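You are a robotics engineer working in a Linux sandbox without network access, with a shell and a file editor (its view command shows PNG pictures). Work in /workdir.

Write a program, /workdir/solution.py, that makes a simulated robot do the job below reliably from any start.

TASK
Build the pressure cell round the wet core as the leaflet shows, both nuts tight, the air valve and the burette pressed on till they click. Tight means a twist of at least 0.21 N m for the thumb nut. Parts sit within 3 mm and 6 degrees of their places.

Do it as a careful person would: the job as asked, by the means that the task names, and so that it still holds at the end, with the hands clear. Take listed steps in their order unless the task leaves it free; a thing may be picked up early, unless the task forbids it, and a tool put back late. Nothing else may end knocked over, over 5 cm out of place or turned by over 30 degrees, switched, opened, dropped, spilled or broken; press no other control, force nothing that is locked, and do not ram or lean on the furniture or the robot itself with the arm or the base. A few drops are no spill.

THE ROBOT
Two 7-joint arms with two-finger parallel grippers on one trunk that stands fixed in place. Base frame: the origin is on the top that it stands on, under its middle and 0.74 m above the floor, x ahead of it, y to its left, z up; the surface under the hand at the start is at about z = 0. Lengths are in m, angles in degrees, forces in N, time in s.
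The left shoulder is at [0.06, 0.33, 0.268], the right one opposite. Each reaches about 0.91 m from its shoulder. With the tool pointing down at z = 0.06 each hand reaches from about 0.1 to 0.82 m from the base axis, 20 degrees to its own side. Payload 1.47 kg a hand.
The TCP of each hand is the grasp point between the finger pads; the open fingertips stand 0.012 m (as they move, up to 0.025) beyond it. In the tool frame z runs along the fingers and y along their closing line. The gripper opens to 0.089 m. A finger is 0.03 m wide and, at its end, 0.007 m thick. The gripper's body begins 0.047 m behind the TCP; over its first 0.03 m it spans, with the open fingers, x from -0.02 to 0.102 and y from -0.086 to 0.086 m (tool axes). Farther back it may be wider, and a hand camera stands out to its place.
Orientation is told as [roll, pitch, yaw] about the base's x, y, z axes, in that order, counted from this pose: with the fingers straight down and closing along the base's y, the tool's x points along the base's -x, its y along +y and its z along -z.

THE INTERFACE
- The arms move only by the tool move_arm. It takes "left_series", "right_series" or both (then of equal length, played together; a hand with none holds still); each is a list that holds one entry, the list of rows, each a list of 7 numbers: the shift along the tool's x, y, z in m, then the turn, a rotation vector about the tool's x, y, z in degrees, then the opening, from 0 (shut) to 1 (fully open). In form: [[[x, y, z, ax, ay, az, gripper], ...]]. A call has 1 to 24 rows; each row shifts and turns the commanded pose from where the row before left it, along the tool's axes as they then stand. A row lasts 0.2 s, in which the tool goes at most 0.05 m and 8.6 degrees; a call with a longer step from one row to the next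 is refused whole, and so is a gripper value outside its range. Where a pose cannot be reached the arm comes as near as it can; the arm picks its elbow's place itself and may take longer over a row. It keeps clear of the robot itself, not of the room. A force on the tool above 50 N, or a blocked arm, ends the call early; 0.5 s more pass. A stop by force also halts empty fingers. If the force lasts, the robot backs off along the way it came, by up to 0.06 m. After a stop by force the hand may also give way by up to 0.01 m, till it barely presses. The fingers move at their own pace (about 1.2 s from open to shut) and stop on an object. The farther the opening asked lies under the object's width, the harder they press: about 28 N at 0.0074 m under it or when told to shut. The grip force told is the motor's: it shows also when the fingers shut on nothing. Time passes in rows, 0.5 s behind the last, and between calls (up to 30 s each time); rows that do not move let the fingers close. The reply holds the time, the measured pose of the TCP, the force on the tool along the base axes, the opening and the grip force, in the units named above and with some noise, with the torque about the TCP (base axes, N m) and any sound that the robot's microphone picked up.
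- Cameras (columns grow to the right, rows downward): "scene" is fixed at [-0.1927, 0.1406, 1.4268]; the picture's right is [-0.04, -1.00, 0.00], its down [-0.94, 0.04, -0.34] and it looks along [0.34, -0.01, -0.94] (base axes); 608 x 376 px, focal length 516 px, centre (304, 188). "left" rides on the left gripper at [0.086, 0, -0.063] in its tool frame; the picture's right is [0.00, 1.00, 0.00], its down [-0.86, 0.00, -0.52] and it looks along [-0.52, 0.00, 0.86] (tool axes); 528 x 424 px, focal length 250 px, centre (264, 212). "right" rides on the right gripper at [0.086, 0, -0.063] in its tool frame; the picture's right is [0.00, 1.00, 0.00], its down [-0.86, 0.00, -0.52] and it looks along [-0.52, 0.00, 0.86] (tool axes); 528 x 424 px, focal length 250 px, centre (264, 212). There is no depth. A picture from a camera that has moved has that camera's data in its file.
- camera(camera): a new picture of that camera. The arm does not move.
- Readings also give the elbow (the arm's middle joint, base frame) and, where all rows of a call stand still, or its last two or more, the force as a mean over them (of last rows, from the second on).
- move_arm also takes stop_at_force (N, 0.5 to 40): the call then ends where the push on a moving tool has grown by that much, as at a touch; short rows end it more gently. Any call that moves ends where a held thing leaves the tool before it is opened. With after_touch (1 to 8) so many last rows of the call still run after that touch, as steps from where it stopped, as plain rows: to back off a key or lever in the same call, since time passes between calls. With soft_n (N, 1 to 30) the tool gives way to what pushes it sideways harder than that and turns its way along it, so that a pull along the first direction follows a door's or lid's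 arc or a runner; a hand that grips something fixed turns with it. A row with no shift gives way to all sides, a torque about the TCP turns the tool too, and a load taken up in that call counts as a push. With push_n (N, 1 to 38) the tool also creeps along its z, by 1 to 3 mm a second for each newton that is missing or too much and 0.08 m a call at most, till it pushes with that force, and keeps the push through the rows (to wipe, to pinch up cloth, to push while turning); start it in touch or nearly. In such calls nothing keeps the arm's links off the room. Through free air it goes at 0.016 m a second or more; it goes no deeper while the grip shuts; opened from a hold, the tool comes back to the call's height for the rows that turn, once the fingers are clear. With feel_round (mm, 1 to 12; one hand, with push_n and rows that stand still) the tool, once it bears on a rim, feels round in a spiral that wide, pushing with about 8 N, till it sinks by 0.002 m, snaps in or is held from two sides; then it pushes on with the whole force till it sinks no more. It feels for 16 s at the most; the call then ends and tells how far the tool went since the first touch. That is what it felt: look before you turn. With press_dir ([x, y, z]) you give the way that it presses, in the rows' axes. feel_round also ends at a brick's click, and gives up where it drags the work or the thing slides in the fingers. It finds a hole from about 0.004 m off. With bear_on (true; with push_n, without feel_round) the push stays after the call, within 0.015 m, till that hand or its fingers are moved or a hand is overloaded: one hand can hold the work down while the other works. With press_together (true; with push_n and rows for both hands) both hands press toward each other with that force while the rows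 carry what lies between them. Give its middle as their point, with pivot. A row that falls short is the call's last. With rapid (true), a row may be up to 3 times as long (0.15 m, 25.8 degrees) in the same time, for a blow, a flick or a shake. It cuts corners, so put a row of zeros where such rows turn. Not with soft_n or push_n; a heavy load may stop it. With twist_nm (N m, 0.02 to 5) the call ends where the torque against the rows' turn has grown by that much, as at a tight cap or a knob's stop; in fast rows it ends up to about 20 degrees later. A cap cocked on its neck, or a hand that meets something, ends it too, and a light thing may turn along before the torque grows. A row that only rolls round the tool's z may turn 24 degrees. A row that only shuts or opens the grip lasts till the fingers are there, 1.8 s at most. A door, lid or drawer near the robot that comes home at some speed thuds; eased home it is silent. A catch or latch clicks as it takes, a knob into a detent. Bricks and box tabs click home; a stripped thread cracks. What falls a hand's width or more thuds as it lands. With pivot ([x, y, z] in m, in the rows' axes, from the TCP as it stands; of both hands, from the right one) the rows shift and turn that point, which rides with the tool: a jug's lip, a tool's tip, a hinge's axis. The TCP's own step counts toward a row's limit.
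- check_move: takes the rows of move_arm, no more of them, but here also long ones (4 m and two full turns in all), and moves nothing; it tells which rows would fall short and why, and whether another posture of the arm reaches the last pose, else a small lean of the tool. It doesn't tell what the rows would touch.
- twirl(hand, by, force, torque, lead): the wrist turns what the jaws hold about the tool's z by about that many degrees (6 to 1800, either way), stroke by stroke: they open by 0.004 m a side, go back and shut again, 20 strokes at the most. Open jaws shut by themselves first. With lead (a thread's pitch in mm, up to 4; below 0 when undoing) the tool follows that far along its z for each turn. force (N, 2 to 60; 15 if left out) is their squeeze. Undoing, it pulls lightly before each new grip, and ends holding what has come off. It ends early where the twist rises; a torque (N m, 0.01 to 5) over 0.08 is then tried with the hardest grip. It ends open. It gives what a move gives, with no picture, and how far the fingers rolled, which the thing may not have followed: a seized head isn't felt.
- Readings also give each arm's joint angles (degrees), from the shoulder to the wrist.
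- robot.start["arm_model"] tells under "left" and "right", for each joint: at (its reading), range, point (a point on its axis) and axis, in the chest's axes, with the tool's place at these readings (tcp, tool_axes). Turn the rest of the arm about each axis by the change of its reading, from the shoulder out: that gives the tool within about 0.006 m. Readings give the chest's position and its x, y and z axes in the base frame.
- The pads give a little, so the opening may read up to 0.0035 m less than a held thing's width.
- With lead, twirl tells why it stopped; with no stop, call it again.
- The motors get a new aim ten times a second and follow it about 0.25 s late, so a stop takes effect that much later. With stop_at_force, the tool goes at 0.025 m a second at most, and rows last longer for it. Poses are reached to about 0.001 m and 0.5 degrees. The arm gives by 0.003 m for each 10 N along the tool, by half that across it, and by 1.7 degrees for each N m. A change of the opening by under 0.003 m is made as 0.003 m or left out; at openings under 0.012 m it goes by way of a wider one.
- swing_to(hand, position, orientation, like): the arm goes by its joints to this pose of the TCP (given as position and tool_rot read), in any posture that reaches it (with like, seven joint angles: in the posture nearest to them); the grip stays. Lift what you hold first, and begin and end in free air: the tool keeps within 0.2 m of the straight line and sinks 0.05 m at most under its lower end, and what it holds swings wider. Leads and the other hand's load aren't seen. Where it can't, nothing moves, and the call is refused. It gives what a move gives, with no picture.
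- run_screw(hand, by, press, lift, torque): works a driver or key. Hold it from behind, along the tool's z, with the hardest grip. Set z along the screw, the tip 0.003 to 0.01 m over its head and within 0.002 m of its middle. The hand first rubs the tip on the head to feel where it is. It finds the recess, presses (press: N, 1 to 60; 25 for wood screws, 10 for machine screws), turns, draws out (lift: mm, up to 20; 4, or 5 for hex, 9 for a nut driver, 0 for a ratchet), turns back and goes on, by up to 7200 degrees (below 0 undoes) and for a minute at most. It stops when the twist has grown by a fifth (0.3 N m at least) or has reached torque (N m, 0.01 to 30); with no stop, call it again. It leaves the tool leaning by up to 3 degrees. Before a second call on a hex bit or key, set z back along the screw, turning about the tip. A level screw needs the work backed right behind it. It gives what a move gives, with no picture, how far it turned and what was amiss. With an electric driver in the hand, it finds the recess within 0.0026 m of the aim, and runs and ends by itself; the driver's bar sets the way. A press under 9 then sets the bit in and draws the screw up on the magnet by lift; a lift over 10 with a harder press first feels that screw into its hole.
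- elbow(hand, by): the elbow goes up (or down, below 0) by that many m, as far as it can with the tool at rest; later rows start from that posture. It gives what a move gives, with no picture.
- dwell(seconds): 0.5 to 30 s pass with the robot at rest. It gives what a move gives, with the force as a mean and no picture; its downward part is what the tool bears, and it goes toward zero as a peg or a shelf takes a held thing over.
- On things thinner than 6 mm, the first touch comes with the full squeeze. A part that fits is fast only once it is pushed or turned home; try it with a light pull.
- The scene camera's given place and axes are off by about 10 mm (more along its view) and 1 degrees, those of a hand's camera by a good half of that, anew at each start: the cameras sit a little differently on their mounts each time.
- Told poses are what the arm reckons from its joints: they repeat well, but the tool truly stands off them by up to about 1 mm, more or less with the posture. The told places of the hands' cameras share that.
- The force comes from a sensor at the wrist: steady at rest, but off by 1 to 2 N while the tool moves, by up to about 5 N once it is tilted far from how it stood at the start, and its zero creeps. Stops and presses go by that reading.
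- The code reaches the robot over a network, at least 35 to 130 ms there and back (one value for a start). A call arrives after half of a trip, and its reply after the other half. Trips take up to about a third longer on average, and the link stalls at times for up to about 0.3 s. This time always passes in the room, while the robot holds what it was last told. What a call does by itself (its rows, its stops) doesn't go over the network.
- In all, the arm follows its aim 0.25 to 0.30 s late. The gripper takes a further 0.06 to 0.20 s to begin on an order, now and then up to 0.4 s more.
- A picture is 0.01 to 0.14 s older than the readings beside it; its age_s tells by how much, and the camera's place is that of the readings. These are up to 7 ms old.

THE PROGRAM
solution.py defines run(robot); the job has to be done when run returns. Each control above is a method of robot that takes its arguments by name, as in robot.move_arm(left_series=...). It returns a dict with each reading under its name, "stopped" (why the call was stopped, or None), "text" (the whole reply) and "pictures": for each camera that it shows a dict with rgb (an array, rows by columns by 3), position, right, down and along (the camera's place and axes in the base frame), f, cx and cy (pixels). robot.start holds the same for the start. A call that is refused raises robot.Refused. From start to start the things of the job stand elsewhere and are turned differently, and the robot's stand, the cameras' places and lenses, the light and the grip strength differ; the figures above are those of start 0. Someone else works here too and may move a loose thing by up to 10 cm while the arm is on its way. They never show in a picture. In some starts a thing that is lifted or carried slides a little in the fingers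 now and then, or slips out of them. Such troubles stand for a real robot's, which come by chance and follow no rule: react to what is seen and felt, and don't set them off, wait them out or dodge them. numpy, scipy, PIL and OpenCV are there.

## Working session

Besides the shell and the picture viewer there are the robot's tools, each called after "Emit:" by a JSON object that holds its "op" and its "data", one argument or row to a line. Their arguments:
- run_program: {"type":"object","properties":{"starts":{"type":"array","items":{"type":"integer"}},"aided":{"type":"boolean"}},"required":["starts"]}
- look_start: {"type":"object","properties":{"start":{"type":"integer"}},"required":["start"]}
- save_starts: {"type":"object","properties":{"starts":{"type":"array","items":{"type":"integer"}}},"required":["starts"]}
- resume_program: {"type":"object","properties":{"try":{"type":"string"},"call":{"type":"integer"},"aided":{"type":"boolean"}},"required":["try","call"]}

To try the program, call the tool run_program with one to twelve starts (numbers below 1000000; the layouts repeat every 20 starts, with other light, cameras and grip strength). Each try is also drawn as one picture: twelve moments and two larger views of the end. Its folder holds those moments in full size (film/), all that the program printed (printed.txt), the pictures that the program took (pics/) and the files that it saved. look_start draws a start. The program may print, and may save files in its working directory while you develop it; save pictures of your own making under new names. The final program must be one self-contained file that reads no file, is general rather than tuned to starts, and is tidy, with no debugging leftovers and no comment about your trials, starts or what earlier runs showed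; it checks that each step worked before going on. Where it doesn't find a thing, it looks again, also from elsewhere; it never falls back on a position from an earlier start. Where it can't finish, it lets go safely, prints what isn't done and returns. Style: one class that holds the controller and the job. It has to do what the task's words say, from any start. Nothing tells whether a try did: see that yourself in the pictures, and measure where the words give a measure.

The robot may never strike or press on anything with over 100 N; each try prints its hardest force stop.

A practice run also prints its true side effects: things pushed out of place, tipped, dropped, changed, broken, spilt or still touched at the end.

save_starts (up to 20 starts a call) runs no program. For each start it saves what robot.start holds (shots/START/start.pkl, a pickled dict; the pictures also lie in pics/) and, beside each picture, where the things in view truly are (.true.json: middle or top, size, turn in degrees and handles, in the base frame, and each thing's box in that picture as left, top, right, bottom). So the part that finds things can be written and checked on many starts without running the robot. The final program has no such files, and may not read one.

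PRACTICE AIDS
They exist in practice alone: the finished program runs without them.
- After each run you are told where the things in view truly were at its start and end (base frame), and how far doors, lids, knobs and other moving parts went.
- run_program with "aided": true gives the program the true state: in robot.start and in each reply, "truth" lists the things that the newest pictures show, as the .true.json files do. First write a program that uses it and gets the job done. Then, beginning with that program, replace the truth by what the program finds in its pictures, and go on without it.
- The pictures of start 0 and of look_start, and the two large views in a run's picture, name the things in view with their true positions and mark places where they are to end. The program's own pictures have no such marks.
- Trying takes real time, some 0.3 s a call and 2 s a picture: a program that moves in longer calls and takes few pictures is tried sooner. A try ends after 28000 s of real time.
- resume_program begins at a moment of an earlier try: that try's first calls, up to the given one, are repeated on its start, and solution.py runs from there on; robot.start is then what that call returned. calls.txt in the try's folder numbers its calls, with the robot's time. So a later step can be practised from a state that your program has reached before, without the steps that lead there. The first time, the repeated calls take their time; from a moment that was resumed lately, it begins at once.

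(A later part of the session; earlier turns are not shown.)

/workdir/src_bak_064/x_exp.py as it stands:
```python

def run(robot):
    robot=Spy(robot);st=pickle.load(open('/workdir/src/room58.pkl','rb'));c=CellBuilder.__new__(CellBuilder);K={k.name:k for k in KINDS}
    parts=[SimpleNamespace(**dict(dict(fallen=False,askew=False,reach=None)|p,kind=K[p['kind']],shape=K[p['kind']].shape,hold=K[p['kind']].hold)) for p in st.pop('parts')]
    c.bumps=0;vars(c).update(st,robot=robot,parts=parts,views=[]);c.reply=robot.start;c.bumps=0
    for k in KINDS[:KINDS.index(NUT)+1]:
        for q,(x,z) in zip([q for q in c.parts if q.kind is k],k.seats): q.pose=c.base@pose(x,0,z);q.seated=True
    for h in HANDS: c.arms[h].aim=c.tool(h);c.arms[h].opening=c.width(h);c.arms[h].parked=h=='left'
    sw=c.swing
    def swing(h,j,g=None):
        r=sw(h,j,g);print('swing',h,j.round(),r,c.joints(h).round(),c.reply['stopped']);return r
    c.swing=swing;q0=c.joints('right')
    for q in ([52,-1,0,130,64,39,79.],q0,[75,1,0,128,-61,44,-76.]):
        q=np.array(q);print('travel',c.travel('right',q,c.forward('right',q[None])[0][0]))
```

```bash
cd /workdir/src; cat g_find.py
```

```text
    # ------------------------------------------------------------- finding

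    def uncovered(self, view, bodies, overlaid=False):
        """A picture's paints, with nought where the robot or one of these bodies shows.

        If the bodies may be overlaid, all but the leaflet count as table where they show their own paints.
        """
        cover = np.zeros(view.paints.shape, np.uint16)
        angles = np.arange(12) * np.pi / 6
        ring = np.c_[np.cos(angles), np.sin(angles), 0 * angles]
        rims = np.vstack([ring + [0, 0, 1], ring - [0, 0, 1]])
        corners = np.array(list(product((-1, 1), repeat=3)))
        globe = np.vstack([ring, 0.7 * rims, [0, 0, 1], [0, 0, -1]])
        clouds = [(ball[:3] + 1.1 * ball[3] * globe, ANY) for ball in view.balls]
        clouds += [(carry(frame, middle + (half + 0.0015) * (corners if bore is None else rims)), paint)
                   for frame, shape in bodies + view.fingers for middle, half, bore, paint in shape]
        for cloud, paint in clouds:
            pixels, depths = self.project(view, cloud)
            pixels = np.round(pixels[depths > 0.005]).astype(np.int32)
            if len(pixels) > 2:
                cover |= cv2.fillConvexPoly(np.zeros_like(cover), cv2.convexHull(pixels), paint)
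        if overlaid:
            return np.where(cover & view.paints, np.uint16(TABLE), view.paints) * (cover & (ANY | PAPER) == 0)
        return view.paints * (cover == 0)

    def sample(self, view, paints, points):
        pixels, depths = self.project(view, points)
        pixels[depths < 0.01] = -1
        return cv2.remap(paints, pixels.astype(np.float32), None, cv2.INTER_NEAREST)

    def spots(self, sights, shape, region, levels):
        """Yields points over a region where the paints of a shape gather, the likeliest first.

        With each come the pictures that show it best.
        """
        wanted, spread, merits = sum({solid.paint for solid in shape} - {ANY}), 0.7 * length(shape[0].half[:2]), []
        for level in levels:
            shown = np.array([self.sample(view, paints, GROUND + [0, 0, level]) for view, paints in sights])
            looks = (shown > 0).sum(0) + 0.5
            share, foreign = (region * (shown & wanted > 0).sum(0) / looks) ** 1.5, (shown > ANY).sum(0) / looks
            near, far, clutter = (cv2.GaussianBlur(image, (0, 0), times * spread / CELL, borderType=cv2.BORDER_CONSTANT)
                                  for image, times in ((share, 1), (share, 2), (foreign, 3)))
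            merits.append((near - far) * (1 - clutter) ** 4)
        merit = np.max(merits, 0)
        peaks = (merit == cv2.dilate(merit, np.ones((7, 7)))) & (merit > 0.001) & region
        points = GROUND + np.take(levels, np.argmax(merits, 0))[..., None] * [0, 0, 1]
        for point in points[peaks][np.argsort(-merit[peaks])]:
            ends = np.array([[[*point[:2], 0], [*point[:2], height(shape)]]])
            ranks = [length(self.camera(view)[:3, 3] - point) + (self.sample(view, paints, ends) == 0).sum()
                     for view, paints in sights]
            yield point, [sights[i] for i in np.argsort(ranks)[:5]]

    def match(self, sights, frame, shape, span, mounted=False):
        """Slides a body over the table by up to a span; returns its best score, from 0 to 1, and that pose.

        The score asks for the body's paints within its outline and, unless it is mounted, for the table round it.
        """
        steps = np.linspace(-span, span, 9)
        shifts = np.array(list(product(steps, steps, [0])))
        corners = np.array([solid.middle + sign * solid.half for solid in shape for sign in (-1, 1)])
        middle = carry(frame, (corners.max(0) + corners.min(0))[None] / 2)[0]
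        radius = 0.6 * length(np.ptp(corners, axis=0)) + 0.003
        lattice = np.array(list(product(np.linspace(-radius, radius, 40), repeat=2)))
        groups = [TABLE, *{solid.paint for solid in shape} - {ANY}]
        sums, areas = np.zeros((len(groups), 2, len(shifts))), np.zeros(len(groups))
        for view, paints in sights:
            eye = self.camera(view)[:3, 3]
            rays = middle - eye + lattice @ np.linalg.svd((middle - eye)[None])[2][1:]
            depths, wanted = self.trace(eye, rays, [(frame, shape)])
            points = eye + rays * np.where(wanted, depths, 1)[:, None]
            gap = cv2.distanceTransform((wanted == 0).reshape(40, 40).astype(np.uint8), cv2.DIST_L2, 3).ravel()
            gap = gap * radius / 20 - 1.5 * length(middle - eye) / view.f
            wanted[(gap > 0) & (gap < 0.003 + radius / 10)] = TABLE
            for i, paint in enumerate(groups):
                if (wanted == paint).any():
                    shown = self.sample(view, paints, points[wanted == paint] + shifts[:, None])
                    sums[i] += (shown & paint > 0).mean(1), (shown > 0).mean(1)
                    areas[i] += shown.shape[1]
        powers = np.r_[not mounted, areas[1:] / max(areas[1:].sum(), 1)]
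        scores = np.prod(((sums[:, 0] + 0.01) / (sums[:, 1] + 0.15)) ** powers[:, None], 0)
        return scores.max(), pose(*shifts[scores.argmax()]) @ frame

    def search(self, shape, rests, levels=(0.008,), askew=False, within=True):
        """The best score and pose for a shape in the present pictures, within a region of the table.

        It lies on the table in one of its resting poses or, if askew, it may be anywhere about one of them.
        """
        known, span, best = self.bodies(), 0.003 + 0.35 * length(shape[0].half[:2]), (0.0, None)
        sights = [(view, self.uncovered(view, known, askew)) for view in self.views]
        region = within & self.table & (self.distance(GROUND, self.fixtures()) > 0.009)
        region &= askew | (self.distance(GROUND, known) > 0.002)
        free = np.array([0, 0, 0.03 * askew, askew, askew, len(rests) > 1])
        for point, near in islice(self.spots(sights, shape, region, levels) if sights else (), 3 if askew else 5):
            place = pose(*point * [1, 1, askew])
            found = max((self.match(near, place @ rest, shape, span) for rest in rests), key=first)
            for turn in (15, 15, 10) * askew + (10, 6, 3):
                middle = carry(found[1], shape[0].middle[None])[0]
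                steps = [np.zeros(6)] + [sign * step for step in np.diag(free)[free > 0] for sign in (-1, 1)]
                found = max((self.match(near, about(middle, nudge(step * np.radians(turn))) @ found[1], shape,
                                        span * turn / 20) for step in steps), key=first)
            frame, share = self.fit(found[1], shape, [view for view, _ in near],
                                    0.1 * free + [span / 2, span / 2, 0, 0, 0, 0], (5, 4, 3, 2), known)
            if self.distance(carry(frame, shape[0].middle[None]), self.fixtures())[0] > 0.007:
                best = max(best, (found[0] * share ** 0.5, frame), key=first)
        return best

    def map_table(self, views):
        """Notes where the table shows, and takes its far edges for walls."""
        seen = np.zeros(GROUND.shape[:2], np.uint8)
        for view in views:
            shown = self.sample(view, view.paints, GROUND) == TABLE
            seen |= cv2.morphologyEx(shown.astype(np.uint8), cv2.MORPH_OPEN, np.ones((5, 5)))
        _, labels, stats, _ = cv2.connectedComponentsWithStats(seen)
        seen &= stats[labels, 4] * CELL ** 2 > 0.01
        if seen.any():
            self.table = cv2.fillConvexPoly(0 * seen, cv2.convexHull(cv2.findNonZero(seen)), 1) > 0
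        free = [GROUND[seen > 0][:, :2]] + [view.balls[:, :2] + side * view.balls[:, 3:]
                                            for view in views for side in product((-0.7, 0.7), repeat=2)]
        corners = cv2.approxPolyDP(cv2.convexHull(np.vstack(free).astype(np.float32)), 0.005, True)[:, 0]
        sides = np.roll(corners, -1, 0) - corners
        normals = sides[:, ::-1] * [1, -1] / length(sides)[:, None]
        self.walls = [(normal, normal @ corner) for normal, corner in zip(normals, corners)
                      if -75 < heading(normal) < 115]

    def survey(self, places):
        """Looks at the table from high up; places that are shut off get a second chance as more is seen."""
        for _ in range(2):
            left = []
            for hand, x, y, bearing in places:
                if not self.look_at(hand, (x, y, 0), 0.47, bearing, 12):
                    left.append((hand, x, y, bearing))
                elif self.base is None:
                    self.map_table(self.views + [self.overview])
            places = left

    def find_fixed(self, name, shape, rest, least):
        rests = [pose(yaw=yaw) @ rest for yaw in YAWS]
        for places in ((), WIDER_SURVEY):
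            self.survey(places)
            score, frame = self.search(shape, rests)
            if score > least:
                return frame
        raise Unfinished(f"the {name} was not found")

    def circle_base(self, hand):
        """Takes pictures of the base from above, with the wrist rolled all round."""
        views, middle = [], self.base @ pose(0.03)
        for shift, z, rolls in ((0.05, 0.3, (90,)), (-0.05, 0.3, (-90,)), (0, 0.185, (-135, -45, 45, 135))):
            goals = [pose(shift, -shift, z) @ middle @ pose(yaw=yaw) @ DOWN for yaw in YAWS]
            joints = self.postures(hand, goals)
            free = np.flatnonzero(self.clearance(hand, joints, FULL_OPENING, planning=True, floor=self.floor) > 0.025)
            for roll in rolls if len(free) else ():
                best = free[abs(joints[free, 6] - roll).argmin()]
                if self.travel(hand, joints[best], goals[best]):
                    views.append(self.look(hand))
        return views

    def learn_room(self):
        """Finds the table, the leaflet and the base, and on the base how the hands' cameras sit."""
        self.views = [self.make_view(hand, self.robot.start["pictures"][hand]) for hand in HANDS]
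        self.map_table(self.views + [self.overview])
        self.survey(SURVEY)
        self.leaflet = self.find_fixed("leaflet", SHEET, pose(y=-0.08) @ SHEET_LEAN, 0.15)
        self.base = self.find_fixed("base", BASE, pose(-0.03), 0.25)
        self.map_table(self.views)
        self.floor, slack = 0.15, [0.01, 0.01, 0, 0, 0, 0.05]
        rounds = [self.circle_base(hand) for hand in sorted(HANDS, key=lambda hand: self.arms[hand].parked)]
        self.base, share = self.fit(self.base, BASE, self.views, slack, (14, 12, 10, 8, 6, 4, 3), calibrate=True)
        if share < 0.5:
            raise Unfinished("the base could not be measured")
        for views in rounds:
            if len(views) > 3:
                self.fit(self.base, BASE, views, [0.01, 0.01, 0, 0.002, 0.002, 0.05], (6, 4, 3, 3, 2, 2, 2),
                         calibrate=True)
        self.base = self.fit(self.base, BASE, sum(rounds, []), slack, (4, 3, 2))[0]
        self.leaflet = self.fit(self.leaflet, SHEET, self.views, slack, (8, 5, 3, 2))[0]
        self.map_table(self.views)

    @staticmethod
    def laid(kind):
        """The pose of a part that lies on its side, with its painted middle over the origin."""
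        middle = 0.014 if kind is VALVE else 0.01 if kind is BURETTE else height(kind.shape) / 2
        return pose(z=kind.shape[0].half[0], pitch=90) @ pose(z=-middle)

    def locate(self, part):
        """The best score and pose for a part in the present pictures, and whether that pose is askew.

        A part that has fallen may also lean on something, or lie on the half-built cell.
        """
        kind, levels = part.kind, (0.008, 0.045) if part.kind is CORE else (0.008,)
        upright = [pose(yaw=yaw) for yaw in range(0, 180 if kind is HEAD else 1, 20)]
        lying = [pose(yaw=yaw) @ self.laid(kind) for yaw in range(0, 360, 20)]
        if not part.fallen:
            return *self.search(part.shape, lying if kind is VALVE else upright, levels), False
        flipped = [pose(z=height(kind.shape), roll=180)] * (kind in (NUT, COLLAR))
        score, frame = self.search(part.shape, upright + flipped + lying * (kind is not HEAD), (*levels, 0.028))
        leaning = [pose(yaw=yaw, pitch=pitch) @ rest @ pose(*-kind.shape[0].middle) for rest in upright[::3]
                   for pitch in ((15, 40) if kind is HEAD else (15, 45, 75)) for yaw in range(0, 360, 30)]
        top = max([0.04] + [each.pose[2, 3] + height(each.shape) for each in self.parts if each.seated])
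        regions = (True, (0.012, 0.026, 0.04, 0.054)), (length(GROUND - self.base[:3, 3]) < 0.07,
                                                        np.arange(0.04, top + 0.03, 0.01))
        other_score, other = max((self.search(part.shape, leaning, levels, askew=True, within=region)
                                  for region, levels in regions), key=first)
        return (other_score, other, True) if other_score > 1.15 * score else (score, frame, False)

    def find_part(self, hand, part, visited):
        """Searches the pictures for a part; one that is doubtful or has fallen is looked at from three sides."""
        for turn in (180, 60, 300, None):
            score, frame, askew = self.locate(part)
            if score > (0.27 if part.fallen or part.kind is BURETTE else 0.38) and (turn is None or not part.fallen):
                part.pose, part.askew = frame, askew
                break
            place = frame[:3, 3] if score > (0.15 if part.last is None else 0.25) else part.last
            if turn is None or place is None:
                break
            if all(turn != other or length(place - there) > 0.04 for other, there in visited):
                visited.append((turn, place))
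                any(self.look_at(each, place * [1, 1, 0], 0.3, heading(place - self.arms[hand].shoulder) + turn, 25)
                    for each in (hand, self.other(hand)))
        part.fallen |= part.pose is None and part.last is not None
        part.last = None

    def find_parts(self, hand, wanted):
        """Looks for missing parts near where they last showed, and for the wanted ones over the whole table."""
        visited = []
        for place in (None, *SURVEY, *WIDER_SURVEY):
            self.survey([place] if place else [])
            for part in self.parts:
                if part.pose is None:
                    self.find_part(hand, part, visited)
            if all(part.pose is not None for part in wanted):
                break

    def lose(self, part, place, fallen=False):
        """Notes that a part is no longer where it was, so that the pictures taken so far don't count."""
        part.pose, part.last, part.fallen = None, place[:3, 3], part.fallen or fallen
        self.views = [] if fallen else self.views[-1:]

    def recheck(self, view):
        """Looks in a picture for loose parts that have left the table bare where they were."""
        for part in self.parts:
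            if part.pose is None or part.seated or part.grasp is not None:
                continue
            others, marks = self.bodies([part]), carry(part.pose, self.balls(part.shape)[None, :, :3])
            if (self.sample(view, self.uncovered(view, others), marks) == TABLE).mean() > 0.7:
                if self.fit(part.pose, part.shape, [view], [0.003, 0.003, 0.001, 0, 0, 0], (7, 4, 3), others)[1] < 0.2:
                    self.lose(part, part.pose)

    def measure(self, part, views, reaches, gripped=False, lean=0.0):
        """Measures a part at rest anew; returns the share of its edges that are found in the last picture.

        A part that has just been gripped can only have shifted along the fingers' closing line. Any other that
        fits poorly is also tried a little to each side, since its upper rim is easily taken for its lower one.
        With a lean (rad), it may stand at about so much of a slant.
        """
        spin = 0.09 * (part.kind is HEAD or not self.stance(part.pose))
        if part.askew or lean:
            slack = np.array([0.003, 0.003, 0.002] + [lean or 0.05] * 3)
        else:
            slack = np.array([0.003, 0.00015 if gripped else 0.003, 0, 0, 0, spin])
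        pivot = pose(*(part.pose @ pose(z=part.hold.pinch))[:3, 3], heading(views[-1].frame[:, 1]))
        others, fits = self.bodies([part]), []
        for x, y in [(0, 0)] + [(0.004, 0), (0, 0.004), (-0.004, 0), (0, -0.004)] * (not gripped):
            frame = self.fit(pose(x, y) @ part.pose, part.shape, views, slack, reaches, others, pose(x, y) @ pivot)[0]
            share = self.fit(frame, part.shape, views[-1:], slack / 10, reaches[-1:], others, pivot)[1]
            fits.append((share - 0.1 if fits else share, frame))
            if share > 0.8:
                break
        share, part.pose = max(fits, key=first)
        return share

    def rejudge(self, part, views):
        """Tries a part in all attitudes against close pictures; True if another one fits better, and is taken."""
        rim, middle = self.outline(part.shape, np.zeros(3), 0.003)[0], pose(z=height(part.shape) / 2)
        place, foot = (part.pose @ middle)[:3, 3], max(carry(part.pose, rim)[:, 2].min(), 0)
        attitudes = [(0, 0), (0, 180), *product(range(0, 360, 30), (35, 65, 90, 115, 145))]
        others, fits = self.bodies([part]), []
        for frame in [part.pose] + [pose(*place, *attitude) @ inverse(middle) for attitude in attitudes]:
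            frame = pose(z=foot - carry(frame, rim)[:, 2].min()) @ frame
            frame, share = self.fit(frame, part.shape, views, [0.004, 0.004, 0.001, 0.15, 0.15, 0.15],
                                    (12, 8, 5, 3, 2), others, pose(*(frame @ middle)[:3, 3]))
            differs = frame[:3, 2] @ part.pose[:3, 2] < 0.94
            fits.append((share - 0.08 * differs, differs, frame))
        _, differs, frame = max(fits, key=first)
        if differs:
            part.pose, part.askew = frame, True
        return differs
```

```bash
cd /workdir/src; cat a_head.py d_init.py; cat x_exp.py
```

```text
"""Builds the pressure cell round the wet core, in the order of the leaflet.

Poses are 4x4 matrices in the base frame. A shape is a list of solids in its
own frame, and a body is a (pose, shape) pair. The same shapes serve to find
things in pictures and to keep the arms clear of them.
"""
import re
from collections import namedtuple
from dataclasses import make_dataclass
from itertools import chain, islice, product
from operator import itemgetter
from types import SimpleNamespace

import cv2
import numpy as np
from scipy.sparse.csgraph import dijkstra
from scipy.spatial.transform import Rotation

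Solid = namedtuple("Solid", "middle half bore paint")

# A pixel carries one bit for each paint that it may show. The ranges are those of
# its lightness, redness and blueness, as logarithms against the green table.
TABLE, PAPER, BLUE, GREY, TAN, CREAM, BRASS, YELLOW, RED, BLACK, SOIL, STEEL, ANY = (1 << bit for bit in range(13))
TONES = ((PAPER, (-0.3, 2), (0.08, 0.22), (0.06, 0.24)), (BLUE, (-3, 2), (-2, 0.12), (0.38, 3)),
         (GREY, (-1.5, 0.6), (0, 0.15), (0.1, 0.32)), (TAN, (-1.1, 0.5), (0.25, 0.42), (-0.34, -0.08)),
         (CREAM, (-0.8, 2), (0.13, 0.31), (-0.22, 0.1)), (BRASS, (-2, 2), (0.05, 0.55), (-3, -0.28)),
         (BLACK, (-4, -0.65), (-0.2, 0.22), (-0.35, 0.3)), (BLACK, (-4, -1.1), (0.22, 0.37), (-0.27, 0.3)),
         (SOIL, (-2, -0.3), (0.42, 0.7), (-0.55, -0.1)), (STEEL, (-1.4, 2), (0.05, 0.3), (-0.28, 0.32)),
         (YELLOW, (-1.2, 1), (0.15, 0.45), (-3, -0.4)), (RED, (-3, 1), (0.68, 3), (-0.6, 0.3)))
GREENS = np.linspace(-0.24, 0.12, 37), np.linspace(-0.52, -0.16, 37)
CELL = 0.004
GROUND = np.stack(np.meshgrid(np.arange(-0.2, 1.0, CELL), np.arange(-0.6, 0.8, CELL), 0), -1)[:, :, 0]


def box(x0, x1, y0, y1, z0, z1, paint=ANY):
    low, high = np.array([x0, y0, z0], float), np.array([x1, y1, z1], float)
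    return Solid((low + high) / 2, abs(high - low) / 2, None, paint)


def tube(radius, z0, z1, paint=ANY, bore=0.0, x=0.0):
    return box(x - radius, x + radius, -radius, radius, z0, z1, paint)._replace(bore=bore)


def pose(x=0.0, y=0.0, z=0.0, yaw=0.0, pitch=0.0, roll=0.0):
    result = np.eye(4)
    result[:3, :3] = Rotation.from_euler("xyz", [roll, pitch, yaw], degrees=True).as_matrix()
    result[:3, 3] = x, y, z
    return result


def nudge(step):
    """The pose of a shift and a rotation vector."""
    result = np.eye(4)
    result[:3, :3] = Rotation.from_rotvec(step[3:]).as_matrix()
    result[:3, 3] = step[:3]
    return result


def carry(frame, points):
    return points @ np.swapaxes(frame[..., :3, :3], -1, -2) + frame[..., None, :3, 3]


def length(vectors):
    return np.linalg.norm(vectors, axis=-1)


def extent(shape):
    return max(length(solid.middle) + length(solid.half) for solid in shape)


def height(shape):
    return max(solid.middle[2] + solid.half[2] for solid in shape)


def heading(vector):
    return np.degrees(np.arctan2(vector[1], vector[0]))


def incline(frame):
    return np.degrees(np.arccos(np.clip(frame[2, 2], -1, 1)))


def wrap(degrees):
    return (degrees + 180) % 360 - 180


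def about(point, change):
    """A change of pose, taken about a point in the room's axes."""
    return pose(*point) @ change @ pose(*-point)


inverse, first = np.linalg.inv, itemgetter(0)

HANDS = ("left", "right")
DOWN = pose(pitch=180)
FULL_OPENING = 0.0889
YAWS = range(0, 360, 15)
ARM_BALLS, MOST_BUMPS = 27, 5
STUD_X, PORT_X = 0.0475, 0.106
THREAD_MM, FREE_RUN = 1.0, 1900
TWIST_ASKED, TWIST_ENOUGH = 0.3, 0.23
TAPS = [np.eye(4)] + [pose(yaw=360 * i / count) @ pose(radius) @ pose(yaw=-360 * i / count)
                      for radius, count in ((0.001, 6), (0.0019, 11), (0.0028, 16)) for i in range(count)]

REST = np.array([0.0, -52, 0, 107, 0, 125, 0])
SURVEY = (("right", 0.42, 0.08, 70), ("right", 0.13, -0.14, 170), ("left", 0.55, 0.28, -60),
          ("left", 0.28, 0.48, -120), ("left", 0.2, 0.15, -150))
WIDER_SURVEY = (("left", 0.72, 0.3, 0), ("left", 0.55, 0.55, 30), ("right", 0.3, -0.2, 100),
                ("right", 0.05, -0.12, 150), ("left", 0.1, 0.15, -120), ("right", 0.45, 0.1, 0))

FOOT = [tube(0.066, 0, 0.02), box(-0.125, -0.04, -0.055, 0.055, 0, 0.055)]
POST = [tube(0.046, 0, 0.04), box(-0.04, 0.04, -0.03, 0.03, 0.04, 0.085),
        box(-0.125, 0.055, -0.026, 0.026, 0.085, 0.115), box(-0.02, 0.016, -0.017, 0.017, 0.115, 1.2)]
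BASE = [box(-0.075, 0.1357, -0.05, 0.05, 0, 0.007, BLUE),
        box(-0.063, 0.063, -0.0385, 0.0385, 0.007, 0.033, GREY), tube(0.0284, 0.0328, 0.033, GREY),
        tube(0.013, 0.007, 0.026, x=PORT_X), tube(0.003, 0.026, 0.037, x=PORT_X),
        tube(0.003, 0.033, 0.126, x=STUD_X), tube(0.003, 0.033, 0.126, x=-STUD_X),
        box(-0.098, -0.075, -0.012, 0.012, 0, 0.004), box(0.1357, 0.1587, -0.012, 0.012, 0, 0.004)]
SHEET = [box(-0.21, 0.21, 0, 0.3, -0.002, 0, PAPER)]
SHEET_LEAN, SHEET_FOLD = pose(roll=62), pose(y=0.3, roll=-141)

# pinch: the height on the axis that the pads take; low: how far over the part's lowest point the fingertips
# stay; width and wide: the opening on it and round it; wall: how far off the axis a ring is taken;
# final: whether the part can go onto its seat in this hold, or only be shifted; shut: the opening asked to grip.
Hold = namedtuple("Hold", "pinch low width wide wall final shut", defaults=(0, True, 0))
# yaw: the side from which the tool comes; tilt: its lean about the closing line; aside: its shift along the pads.
Style = namedtuple("Style", "hold yaw tilt aside", defaults=(0, 0))
# seats: (x, z) of its foot on the base; lead: how far over its seat it meets what it goes into or onto.
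Kind = make_dataclass("Kind", "name shape hold seats lead".split(), eq=False)

DISC = Kind("porous disc", [tube(0.0268, 0, 0.0105, TAN)], Hold(0.008, 0.0055, 0.053, 0.067), [(0, 0.030)], 0.004)
SLEEVE = Kind("seal sleeve", [tube(0.030, 0, 0.0145, BLACK, 0.0278)],
              Hold(0.012, 0.0085, 0.007, 0.022, 0.0266), [(0, 0.034)], 0.0065)
CORE = Kind("wet core", [tube(0.0267, 0, 0.050, STEEL), tube(0.025, 0.0499, 0.0503, SOIL)],
            Hold(0.036, 0.024, 0.053, 0.067), [(0, 0.041)], 0.0075)
COLLAR = Kind("seal collar", [tube(0.030, 0.0085, 0.013, RED, 0.0225), tube(0.030, 0, 0.0085, RED, 0.028)],
              Hold(0.011, 0.009, 0.013, 0.028, 0.0234), [(0, 0.0825)], 0.0085)
HEAD = Kind("cell head", [tube(0.030, 0, 0.012, CREAM), tube(0.014, 0.012, 0.026, CREAM),
                          tube(0.0048, 0.026, 0.036), box(-0.04, 0.04, -0.0065, 0.0065, 0.0004, 0.0116, CREAM),
                          *(tube(0.011, 0, 0.012, CREAM, 0.0036, x) for x in (STUD_X, -STUD_X))],
            Hold(0.02, 0.014, 0.028, 0.042), [(0, 0.096)], 0.031)
SPACER = Kind("spacer", [tube(0.010, 0, 0.0098, STEEL, 0.004)],
              Hold(0.007, 0.002, 0.020, 0.034), [(STUD_X, 0.108), (-STUD_X, 0.108)], 0.019)
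NUT = Kind("thumb nut", [tube(0.014, 0.005, 0.016, BRASS, 0.0032), tube(0.007, 0, 0.005, BRASS, 0.0032)],
           Hold(0.010, 0.003, 0.027, 0.041), [(STUD_X, 0.124), (-STUD_X, 0.124)], 0.003)
VALVE = Kind("air valve", [tube(0.011, 0, 0.028, BLUE), tube(0.006, 0.028, 0.033, BRASS),
                           tube(0.0034, 0.033, 0.045, BRASS)], Hold(0.024, 0.008, 0.022, 0.036), [(0, 0.122)], 0.01)
BURETTE = Kind("burette", [tube(0.013, 0, 0.02, BRASS), tube(0.0085, 0.02, 0.12), tube(0.0096, 0.12, 0.128, YELLOW)],
               Hold(0.085, 0.068, 0.017, 0.04), [(PORT_X, 0.028)], 0.01)
VALVE_BY_ENDS = Hold(0.0225, 0.002, 0.045, 0.057, final=False)
COLLAR_FROM_BELOW = Hold(0.002, 0.0055, 0.004, 0.02, 0.0285, final=False)
# Not a grip: one finger closes on the top of a disc or ring that stands on its edge, and pushes it over.
TOPPLE = Hold(0.006, 0.043, 0.075, FULL_OPENING, 0.031, final=False, shut=0.02)
SHALLOW = (DISC, SLEEVE, COLLAR)
KINDS = (DISC, SLEEVE, CORE, COLLAR, HEAD, SPACER, NUT, VALVE, BURETTE)
CLICKING = (VALVE, BURETTE)
SEARCH_ORDER = (HEAD, CORE, DISC, COLLAR, SLEEVE, VALVE, BURETTE, NUT, SPACER)


class Unfinished(Exception):
    """A step that could not be done."""


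class CellBuilder:
    """The controller and the job."""

    def __init__(self, robot):
        self.robot, self.reply = robot, robot.start
        self.chest = np.array(robot.start["chest position"], float)
        self.arms = {}
        for hand, side in zip(HANDS, (1, -1)):
            model = robot.start["arm_model"][hand]
            self.arms[hand] = SimpleNamespace(
                model=model, side=side, shoulder=self.chest + model["point"][1], aim=self.tool(hand),
                opening=min(self.width(hand), FULL_OPENING), load=None, parked=False,
                mount=inverse(self.tool(hand)) @ self.camera_pose(robot.start["pictures"][hand]))
        self.greens = dict.fromkeys(("scene", *HANDS), 0)
        self.overview = self.make_view("scene", robot.start["pictures"]["scene"])
        self.base = self.leaflet = None
        self.table = np.ones(GROUND.shape[:2], bool)
        self.floor, self.clicked, self.bumps = 0.28, False, 0
        self.walls, self.views = [], []
        self.parts = [SimpleNamespace(kind=kind, shape=kind.shape, hold=kind.hold, pose=None, last=None, grasp=None,
                                      reach=None, fallen=False, askew=False, seated=False)
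                      for kind in SEARCH_ORDER for _ in kind.seats]

    @staticmethod
    def camera_pose(picture):
        result = pose(*picture["position"])
        axes = np.transpose([picture["right"], picture["down"], picture["along"]])
        result[:3, :3] = Rotation.from_matrix(axes).as_matrix()
        return result

    def fixtures(self):
        """The robot's own stand and, once it is found, the leaflet."""
        result = [(np.eye(4), POST)] + [(pose(*arm.shoulder[:2]), FOOT) for arm in self.arms.values()]
        if self.leaflet is not None:
            result += [(self.leaflet, SHEET), (self.leaflet @ SHEET_FOLD, SHEET)]
        return result

    def bodies(self, without=()):
        """What stands on the table, as far as it is known."""
        result = [(part.pose, part.shape) for part in self.parts
                  if part.pose is not None and part.grasp is None and not any(part is skipped for skipped in without)]
        return result + self.fixtures() + [(self.base, BASE)] * (self.base is not None)

import zlib
def run(robot):
    robot=Spy(robot);t=time.process_time();c=CellBuilder(robot)
    rng=np.random.default_rng(zlib.crc32(np.asarray(robot.start['pictures']['scene']['rgb']).tobytes()))
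    x=float(robot.start['pictures']['scene']['position'][0])
    L=[tuple(np.round(t['centre'][:2],2)) for t in robot.start['truth'] if t['name']=='leaflet'][0]
    order=[(.63,-.03),(.56,-.09),(.57,-.07),(.63,.01),(.62,-.04),(.55,-.08),(.56,-.08),(.54,-.11),(.55,-.12),(.52,-.13),(.65,-.01),(.53,-.12)]
    i=int(np.argmin(length(np.array(order)-L)))
    group=[(DISC,SLEEVE,CORE),(COLLAR,HEAD),(SPACER,NUT),(VALVE,BURETTE)][i%4];todo=set(group);print('group',i%4)
    ins=c.insert
    def insert(hand,part,goal):
        if part.kind in todo:
            todo.remove(part.kind);h=rng.choice([0.0,0.015,0.04,0.07]);off=rng.normal(0,0.001+h/25,2)
            c.look_at_load(hand);c.move(hand,pose(*off,part.kind.lead+0.004+h)@goal@inverse(part.grasp),0.03,rest=2)
            c.grip(hand,part.hold.wide-0.004);c.grip(hand,part.hold.wide-0.004)
            T=c.arms[hand].aim;c.rise(hand,part.hold);c.grip(hand,0)
            r=robot.camera(camera=hand);print('drop',part.kind.name,'h',h,'call',robot.n,[(t['centre'],round(t['tilt'])) for t in r['truth'] if t['name']==part.kind.name]);say('DROP',part.kind.name,h)
            return None
        return ins(hand,part,goal)
    CellBuilder.insert=lambda s,*a: insert(*a)
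    try:
        c.learn_room()
        for k in KINDS:
            for x,z in k.seats[:1]:
                n=robot.n
                try:
                    c.install(k,pose(x,0,z))
                    if k in group: print('  ok',k.name,robot.n-n,'calls',(c.base@pose(x,0,z))[:3,3],[(t['centre'],round(t['tilt'])) for t in robot.truth if t['name']==k.name])
                except Unfinished as e:
                    print('  FAILED',e,robot.n-n,'calls')
                    if k not in (SPACER,NUT,VALVE) or any(a.load for a in c.arms.values()): raise
            if k is group[-1]: break
    except Exception as e: print('stop',repr(e));say(traceback.format_exc())
    print('END cpu=%.0f wall=%.0f'%(time.process_time()-t,time.time()-T0));pickle.dump(PICS,open('pics.pkl','wb'))
```

```bash
cd /workdir; ls -d runs/066_*; for s in 1003 1007 1004; do d=$(ls -d runs/066_*$s*); echo == $d; cat $d/printed.txt | head -30; grep -n "DROP" $d/trace.txt; done; cat src/x_dev.py
```

```text
runs/066_start1001
runs/066_start1002
runs/066_start1003
runs/066_start1004
runs/066_start1005
runs/066_start1006
runs/066_start1007
runs/066_start1008
runs/066_start1009
runs/066_start1010
runs/066_start1011
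runs/066_start1012
== runs/066_start1003
group 2
drop spacer h 0.04 call 191 [([0.468, 0.101, 0.005], 0), ([0.513, 0.017, 0.005], 180)]
  ok spacer 137 calls [0.3803 0.1466 0.108 ] [([0.468, 0.101, 0.005], 0), ([0.378, 0.155, 0.117], 90)]
drop thumb nut h 0.015 call 328 [([0.398, -0.006, 0.008], 0), ([0.37, 0.003, 0.008], 0)]
  ok thumb nut 55 calls [0.3803 0.1466 0.124 ] [([0.379, 0.15, 0.135], 2), ([0.37, 0.003, 0.008], 0)]
END cpu=89 wall=1124
182:     DROP spacer 0.04
322:     DROP thumb nut 0.015
== runs/066_start1007
group 2
drop spacer h 0.0 call 205 [([0.38, 0.147, 0.113], 0), ([0.108, 0.109, 0.005], 0)]
  FAILED the spacer could not be brought into its place 172 calls
drop thumb nut h 0.04 call 378 [([0.275, 0.155, 0.008], 0), ([0.541, 0.072, 0.013], 90)]
  ok thumb nut 57 calls [0.3803 0.1465 0.124 ] [([0.275, 0.155, 0.008], 0), ([0.38, 0.147, 0.132], 0)]
END cpu=782 wall=2531
196:     DROP spacer 0.0
734:     DROP thumb nut 0.04
== runs/066_start1004
group 3
drop air valve h 0.0 call 264 [([0.584, 0.107, 0.02], 61)]
  ok air valve 94 calls [0.4143 0.1804 0.122 ] [([0.414, 0.181, 0.145], 1)]
drop burette h 0.04 call 357 [([0.339, 0.106, 0.093], 0)]
  FAILED the burette was not found 74 calls
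stop Unfinished('the burette was not found')
END cpu=516 wall=1992
261:     DROP air valve 0.0
347:     DROP burette 0.04

import pickle,time,traceback,os
np.set_printoptions(precision=4,suppress=True,linewidth=200)
T0=time.time();TR=open('trace.txt','w',buffering=1);DEPTH=[0];PICS=[];CTX=[]
def say(*a): print('  '*DEPTH[0],*a,file=TR)
def short(x):
    if isinstance(x,SimpleNamespace): return x.kind.name if hasattr(x,'kind') else 'view%s'%getattr(x,'n','')
    if isinstance(x,Kind): return x.name
    if isinstance(x,Style): return 'S(%s%d,%d,%g)'%('' if x.hold.final else 'w%g,low%g,'%(x.hold.width,x.hold.low),x.yaw,x.tilt,x.aside)
    if isinstance(x,set): return str(len(x))
    if isinstance(x,np.ndarray): return 'P%s/%d'%(x[:3,3].round(4),round(np.degrees(np.arccos(np.clip(abs(x[2,2]),0,1))))) if x.shape==(4,4) else str(x.round(0).astype(int)) if x.shape==(7,) else 'arr'
    if isinstance(x,(tuple,list)): return '('+','.join(short(y) for y in x[:5])+')' if not isinstance(x,Solid) else 's'
    if isinstance(x,(float,np.floating)): return '%.4g'%x
    return str(x)[:60]
class Spy:
    def __init__(s,r): s.r=r;s.start=r.start;s.Refused=r.Refused;s.n=0;s.clock=r.start['clock'];s.truth=None
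    def __getattr__(s,n):
        f=getattr(s.r,n)
        def g(**k):
            try: r=f(**k)
            except s.r.Refused as e:
                say('REFUSED',n,{a:np.round(b,2).tolist() if isinstance(b,list) else b for a,b in k.items() if 'series' not in a},e);raise
            s.n+=1;s.clock=r.get('clock',s.clock);s.truth=r.get('truth',s.truth)
            h=k.get('hand') or ('left' if 'left_series' in k else 'right')
            o={a:b for a,b in k.items() if 'series' not in a and a not in('hand','press_dir')}
            if n=='check_move' and 'every row' not in r['text']: say('CHECK',r['text'][:200])
            if n=='twirl' or (n=='move_arm' and (o or r['stopped'] or r.get('heard'))) or (n=='swing_to' and (r['stopped'] or r.get('heard'))):
                say('#%d'%s.n,n,o if n!='swing_to' else '',r[h+'_position'],r[h+'_tool_rot'],'w',r[h+'_gripper_width'],'F',r[h+'_wrist_force'],'M',r[h+'_moment'],{a:str(b)[:200 if 'feel' in a or n=='twirl' or 'push_n' in k else 45] for a,b in r.items() if not a.startswith(('left','right','chest','clock','truth','pictures','text','stopped in')) and b})
            return r
        return g
def save(s,f): pickle.dump({x:y for x,y in vars(s).items() if x not in('robot','parts','views','overview')}|{'parts':[dict(vars(p),kind=p.kind.name,shape=None,hold=None) for p in s.parts]},open(f,'wb'))
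def traced(name):
    f=getattr(CellBuilder,name)
    def g(s,*a,**k):
        quiet=name in('measure','proud','holds','settle','grip','plan','lose','look_at_load','look_at','travel','park')
        if not quiet: say('>',name,short(list(a)),'t=%.0f #%d w=%.0f'%(s.robot.clock,s.robot.n,time.time()-T0));DEPTH[0]+=1;CTX.append(name)
        g0=s.arms[a[0]].load.grasp if name=='look_at_load' else None
        if name in('install','tighten'):
            save(s,'state%d.pkl'%s.robot.n)
        try: r=f(s,*a,**k)
        finally:
            if not quiet: DEPTH[0]-=1;CTX.pop()
        if g0 is not None:
            g1=s.arms[a[0]].load.grasp;say('load',short(r),'shift',((g1-g0)[:3,3]*1000).round(2),'turn',Rotation.from_matrix(g1[:3,:3]@g0[:3,:3].T).as_rotvec(degrees=True).round(1))
        elif name=='measure': say('measure',short(list(a[:2])),short(a[0].pose),short(r))
        elif name in('travel','park','look_at'):
            if not r: say('FAILED',name,short(list(a)))
        elif quiet: say(name,short(list(a)),'=',short(r))
        elif r is not None: say('<',name,short(r))
        return r
    setattr(CellBuilder,name,g)
for _n in 'rejudge learn_room install tighten twirl find_parts plan pick approach deliver insert measure look_at_load settle press_home release inspect lose travel park look_at stand_back feel_round'.split():
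    if hasattr(CellBuilder,_n): traced(_n)
_look,_search,_proud,_fit,_match=CellBuilder.look,CellBuilder.search,CellBuilder.proud,CellBuilder.fit,CellBuilder.match
def look(s,h):
    v=_look(s,h);v.n=len(PICS);a=s.arms[h]
    PICS.append(dict(n=v.n,name=h,jpg=cv2.imencode('.png',v.rgb)[1],frame=v.frame,f=v.f,centre=v.centre,balls=v.balls,width=s.width(h),mount=a.mount,ctx='/'.join(CTX),call=s.robot.n,base=s.base,leaflet=s.leaflet,
        parts=[(p.kind.name,p.pose,p.grasp,p.seated) for p in s.parts],truth=s.robot.truth))
    return v
def search(s,shape,*a,**k):
    r=_search(s,shape,*a,**k);say('search',[k.name for k in KINDS if k.shape is shape],len(s.views),short(r),'askew'*bool(k));return r
def proud(s,*a):
    r=_proud(s,*a);say('proud %.1f side'%(r*1000),((s.tool(a[0])@s.arms[a[0]].load.grasp-a[1])[:2,3]*1000).round(2));return r
def fit(s,frame,shape,*a,**k):
    r=_fit(s,frame,shape,*a,**k)
    if shape is BASE and s.base is not None: say('base fit',((r[0]-frame)[:3,3]*1000).round(2),'%.2f'%heading((r[0]@inverse(frame))[:,0]),'share %.2f'%r[1])
    return r
def match(s,*a,**k):
    r=_match(s,*a,**k)
    if k: say('match %.2f'%r[0])
    return r
CellBuilder.look,CellBuilder.search,CellBuilder.proud,CellBuilder.fit,CellBuilder.match=look,search,proud,fit,match
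RESUME=None
def restore(robot,path):
    st=pickle.load(open(path,'rb'));c=CellBuilder.__new__(CellBuilder);K={k.name:k for k in KINDS}
    parts=[SimpleNamespace(**dict(dict(fallen=False,askew=False,reach=None)|p,kind=K[p['kind']],shape=K[p['kind']].shape,hold=K[p['kind']].hold)) for p in st.pop('parts')]
    c.bumps=0;vars(c).update(st,robot=robot,parts=parts,views=[]);robot.n=int(path.split('state')[-1][:-4]);return c
def run(robot):
    robot=Spy(robot);t=time.process_time()
    try:
        if RESUME: resumed(restore(robot,RESUME))
        else: CellBuilder(robot).build()
    except Exception: traceback.print_exc();say(traceback.format_exc())
    print('END cpu=%.0f wall=%.0f'%(time.process_time()-t,time.time()-T0));pickle.dump(PICS,open('pics.pkl','wb'))
```

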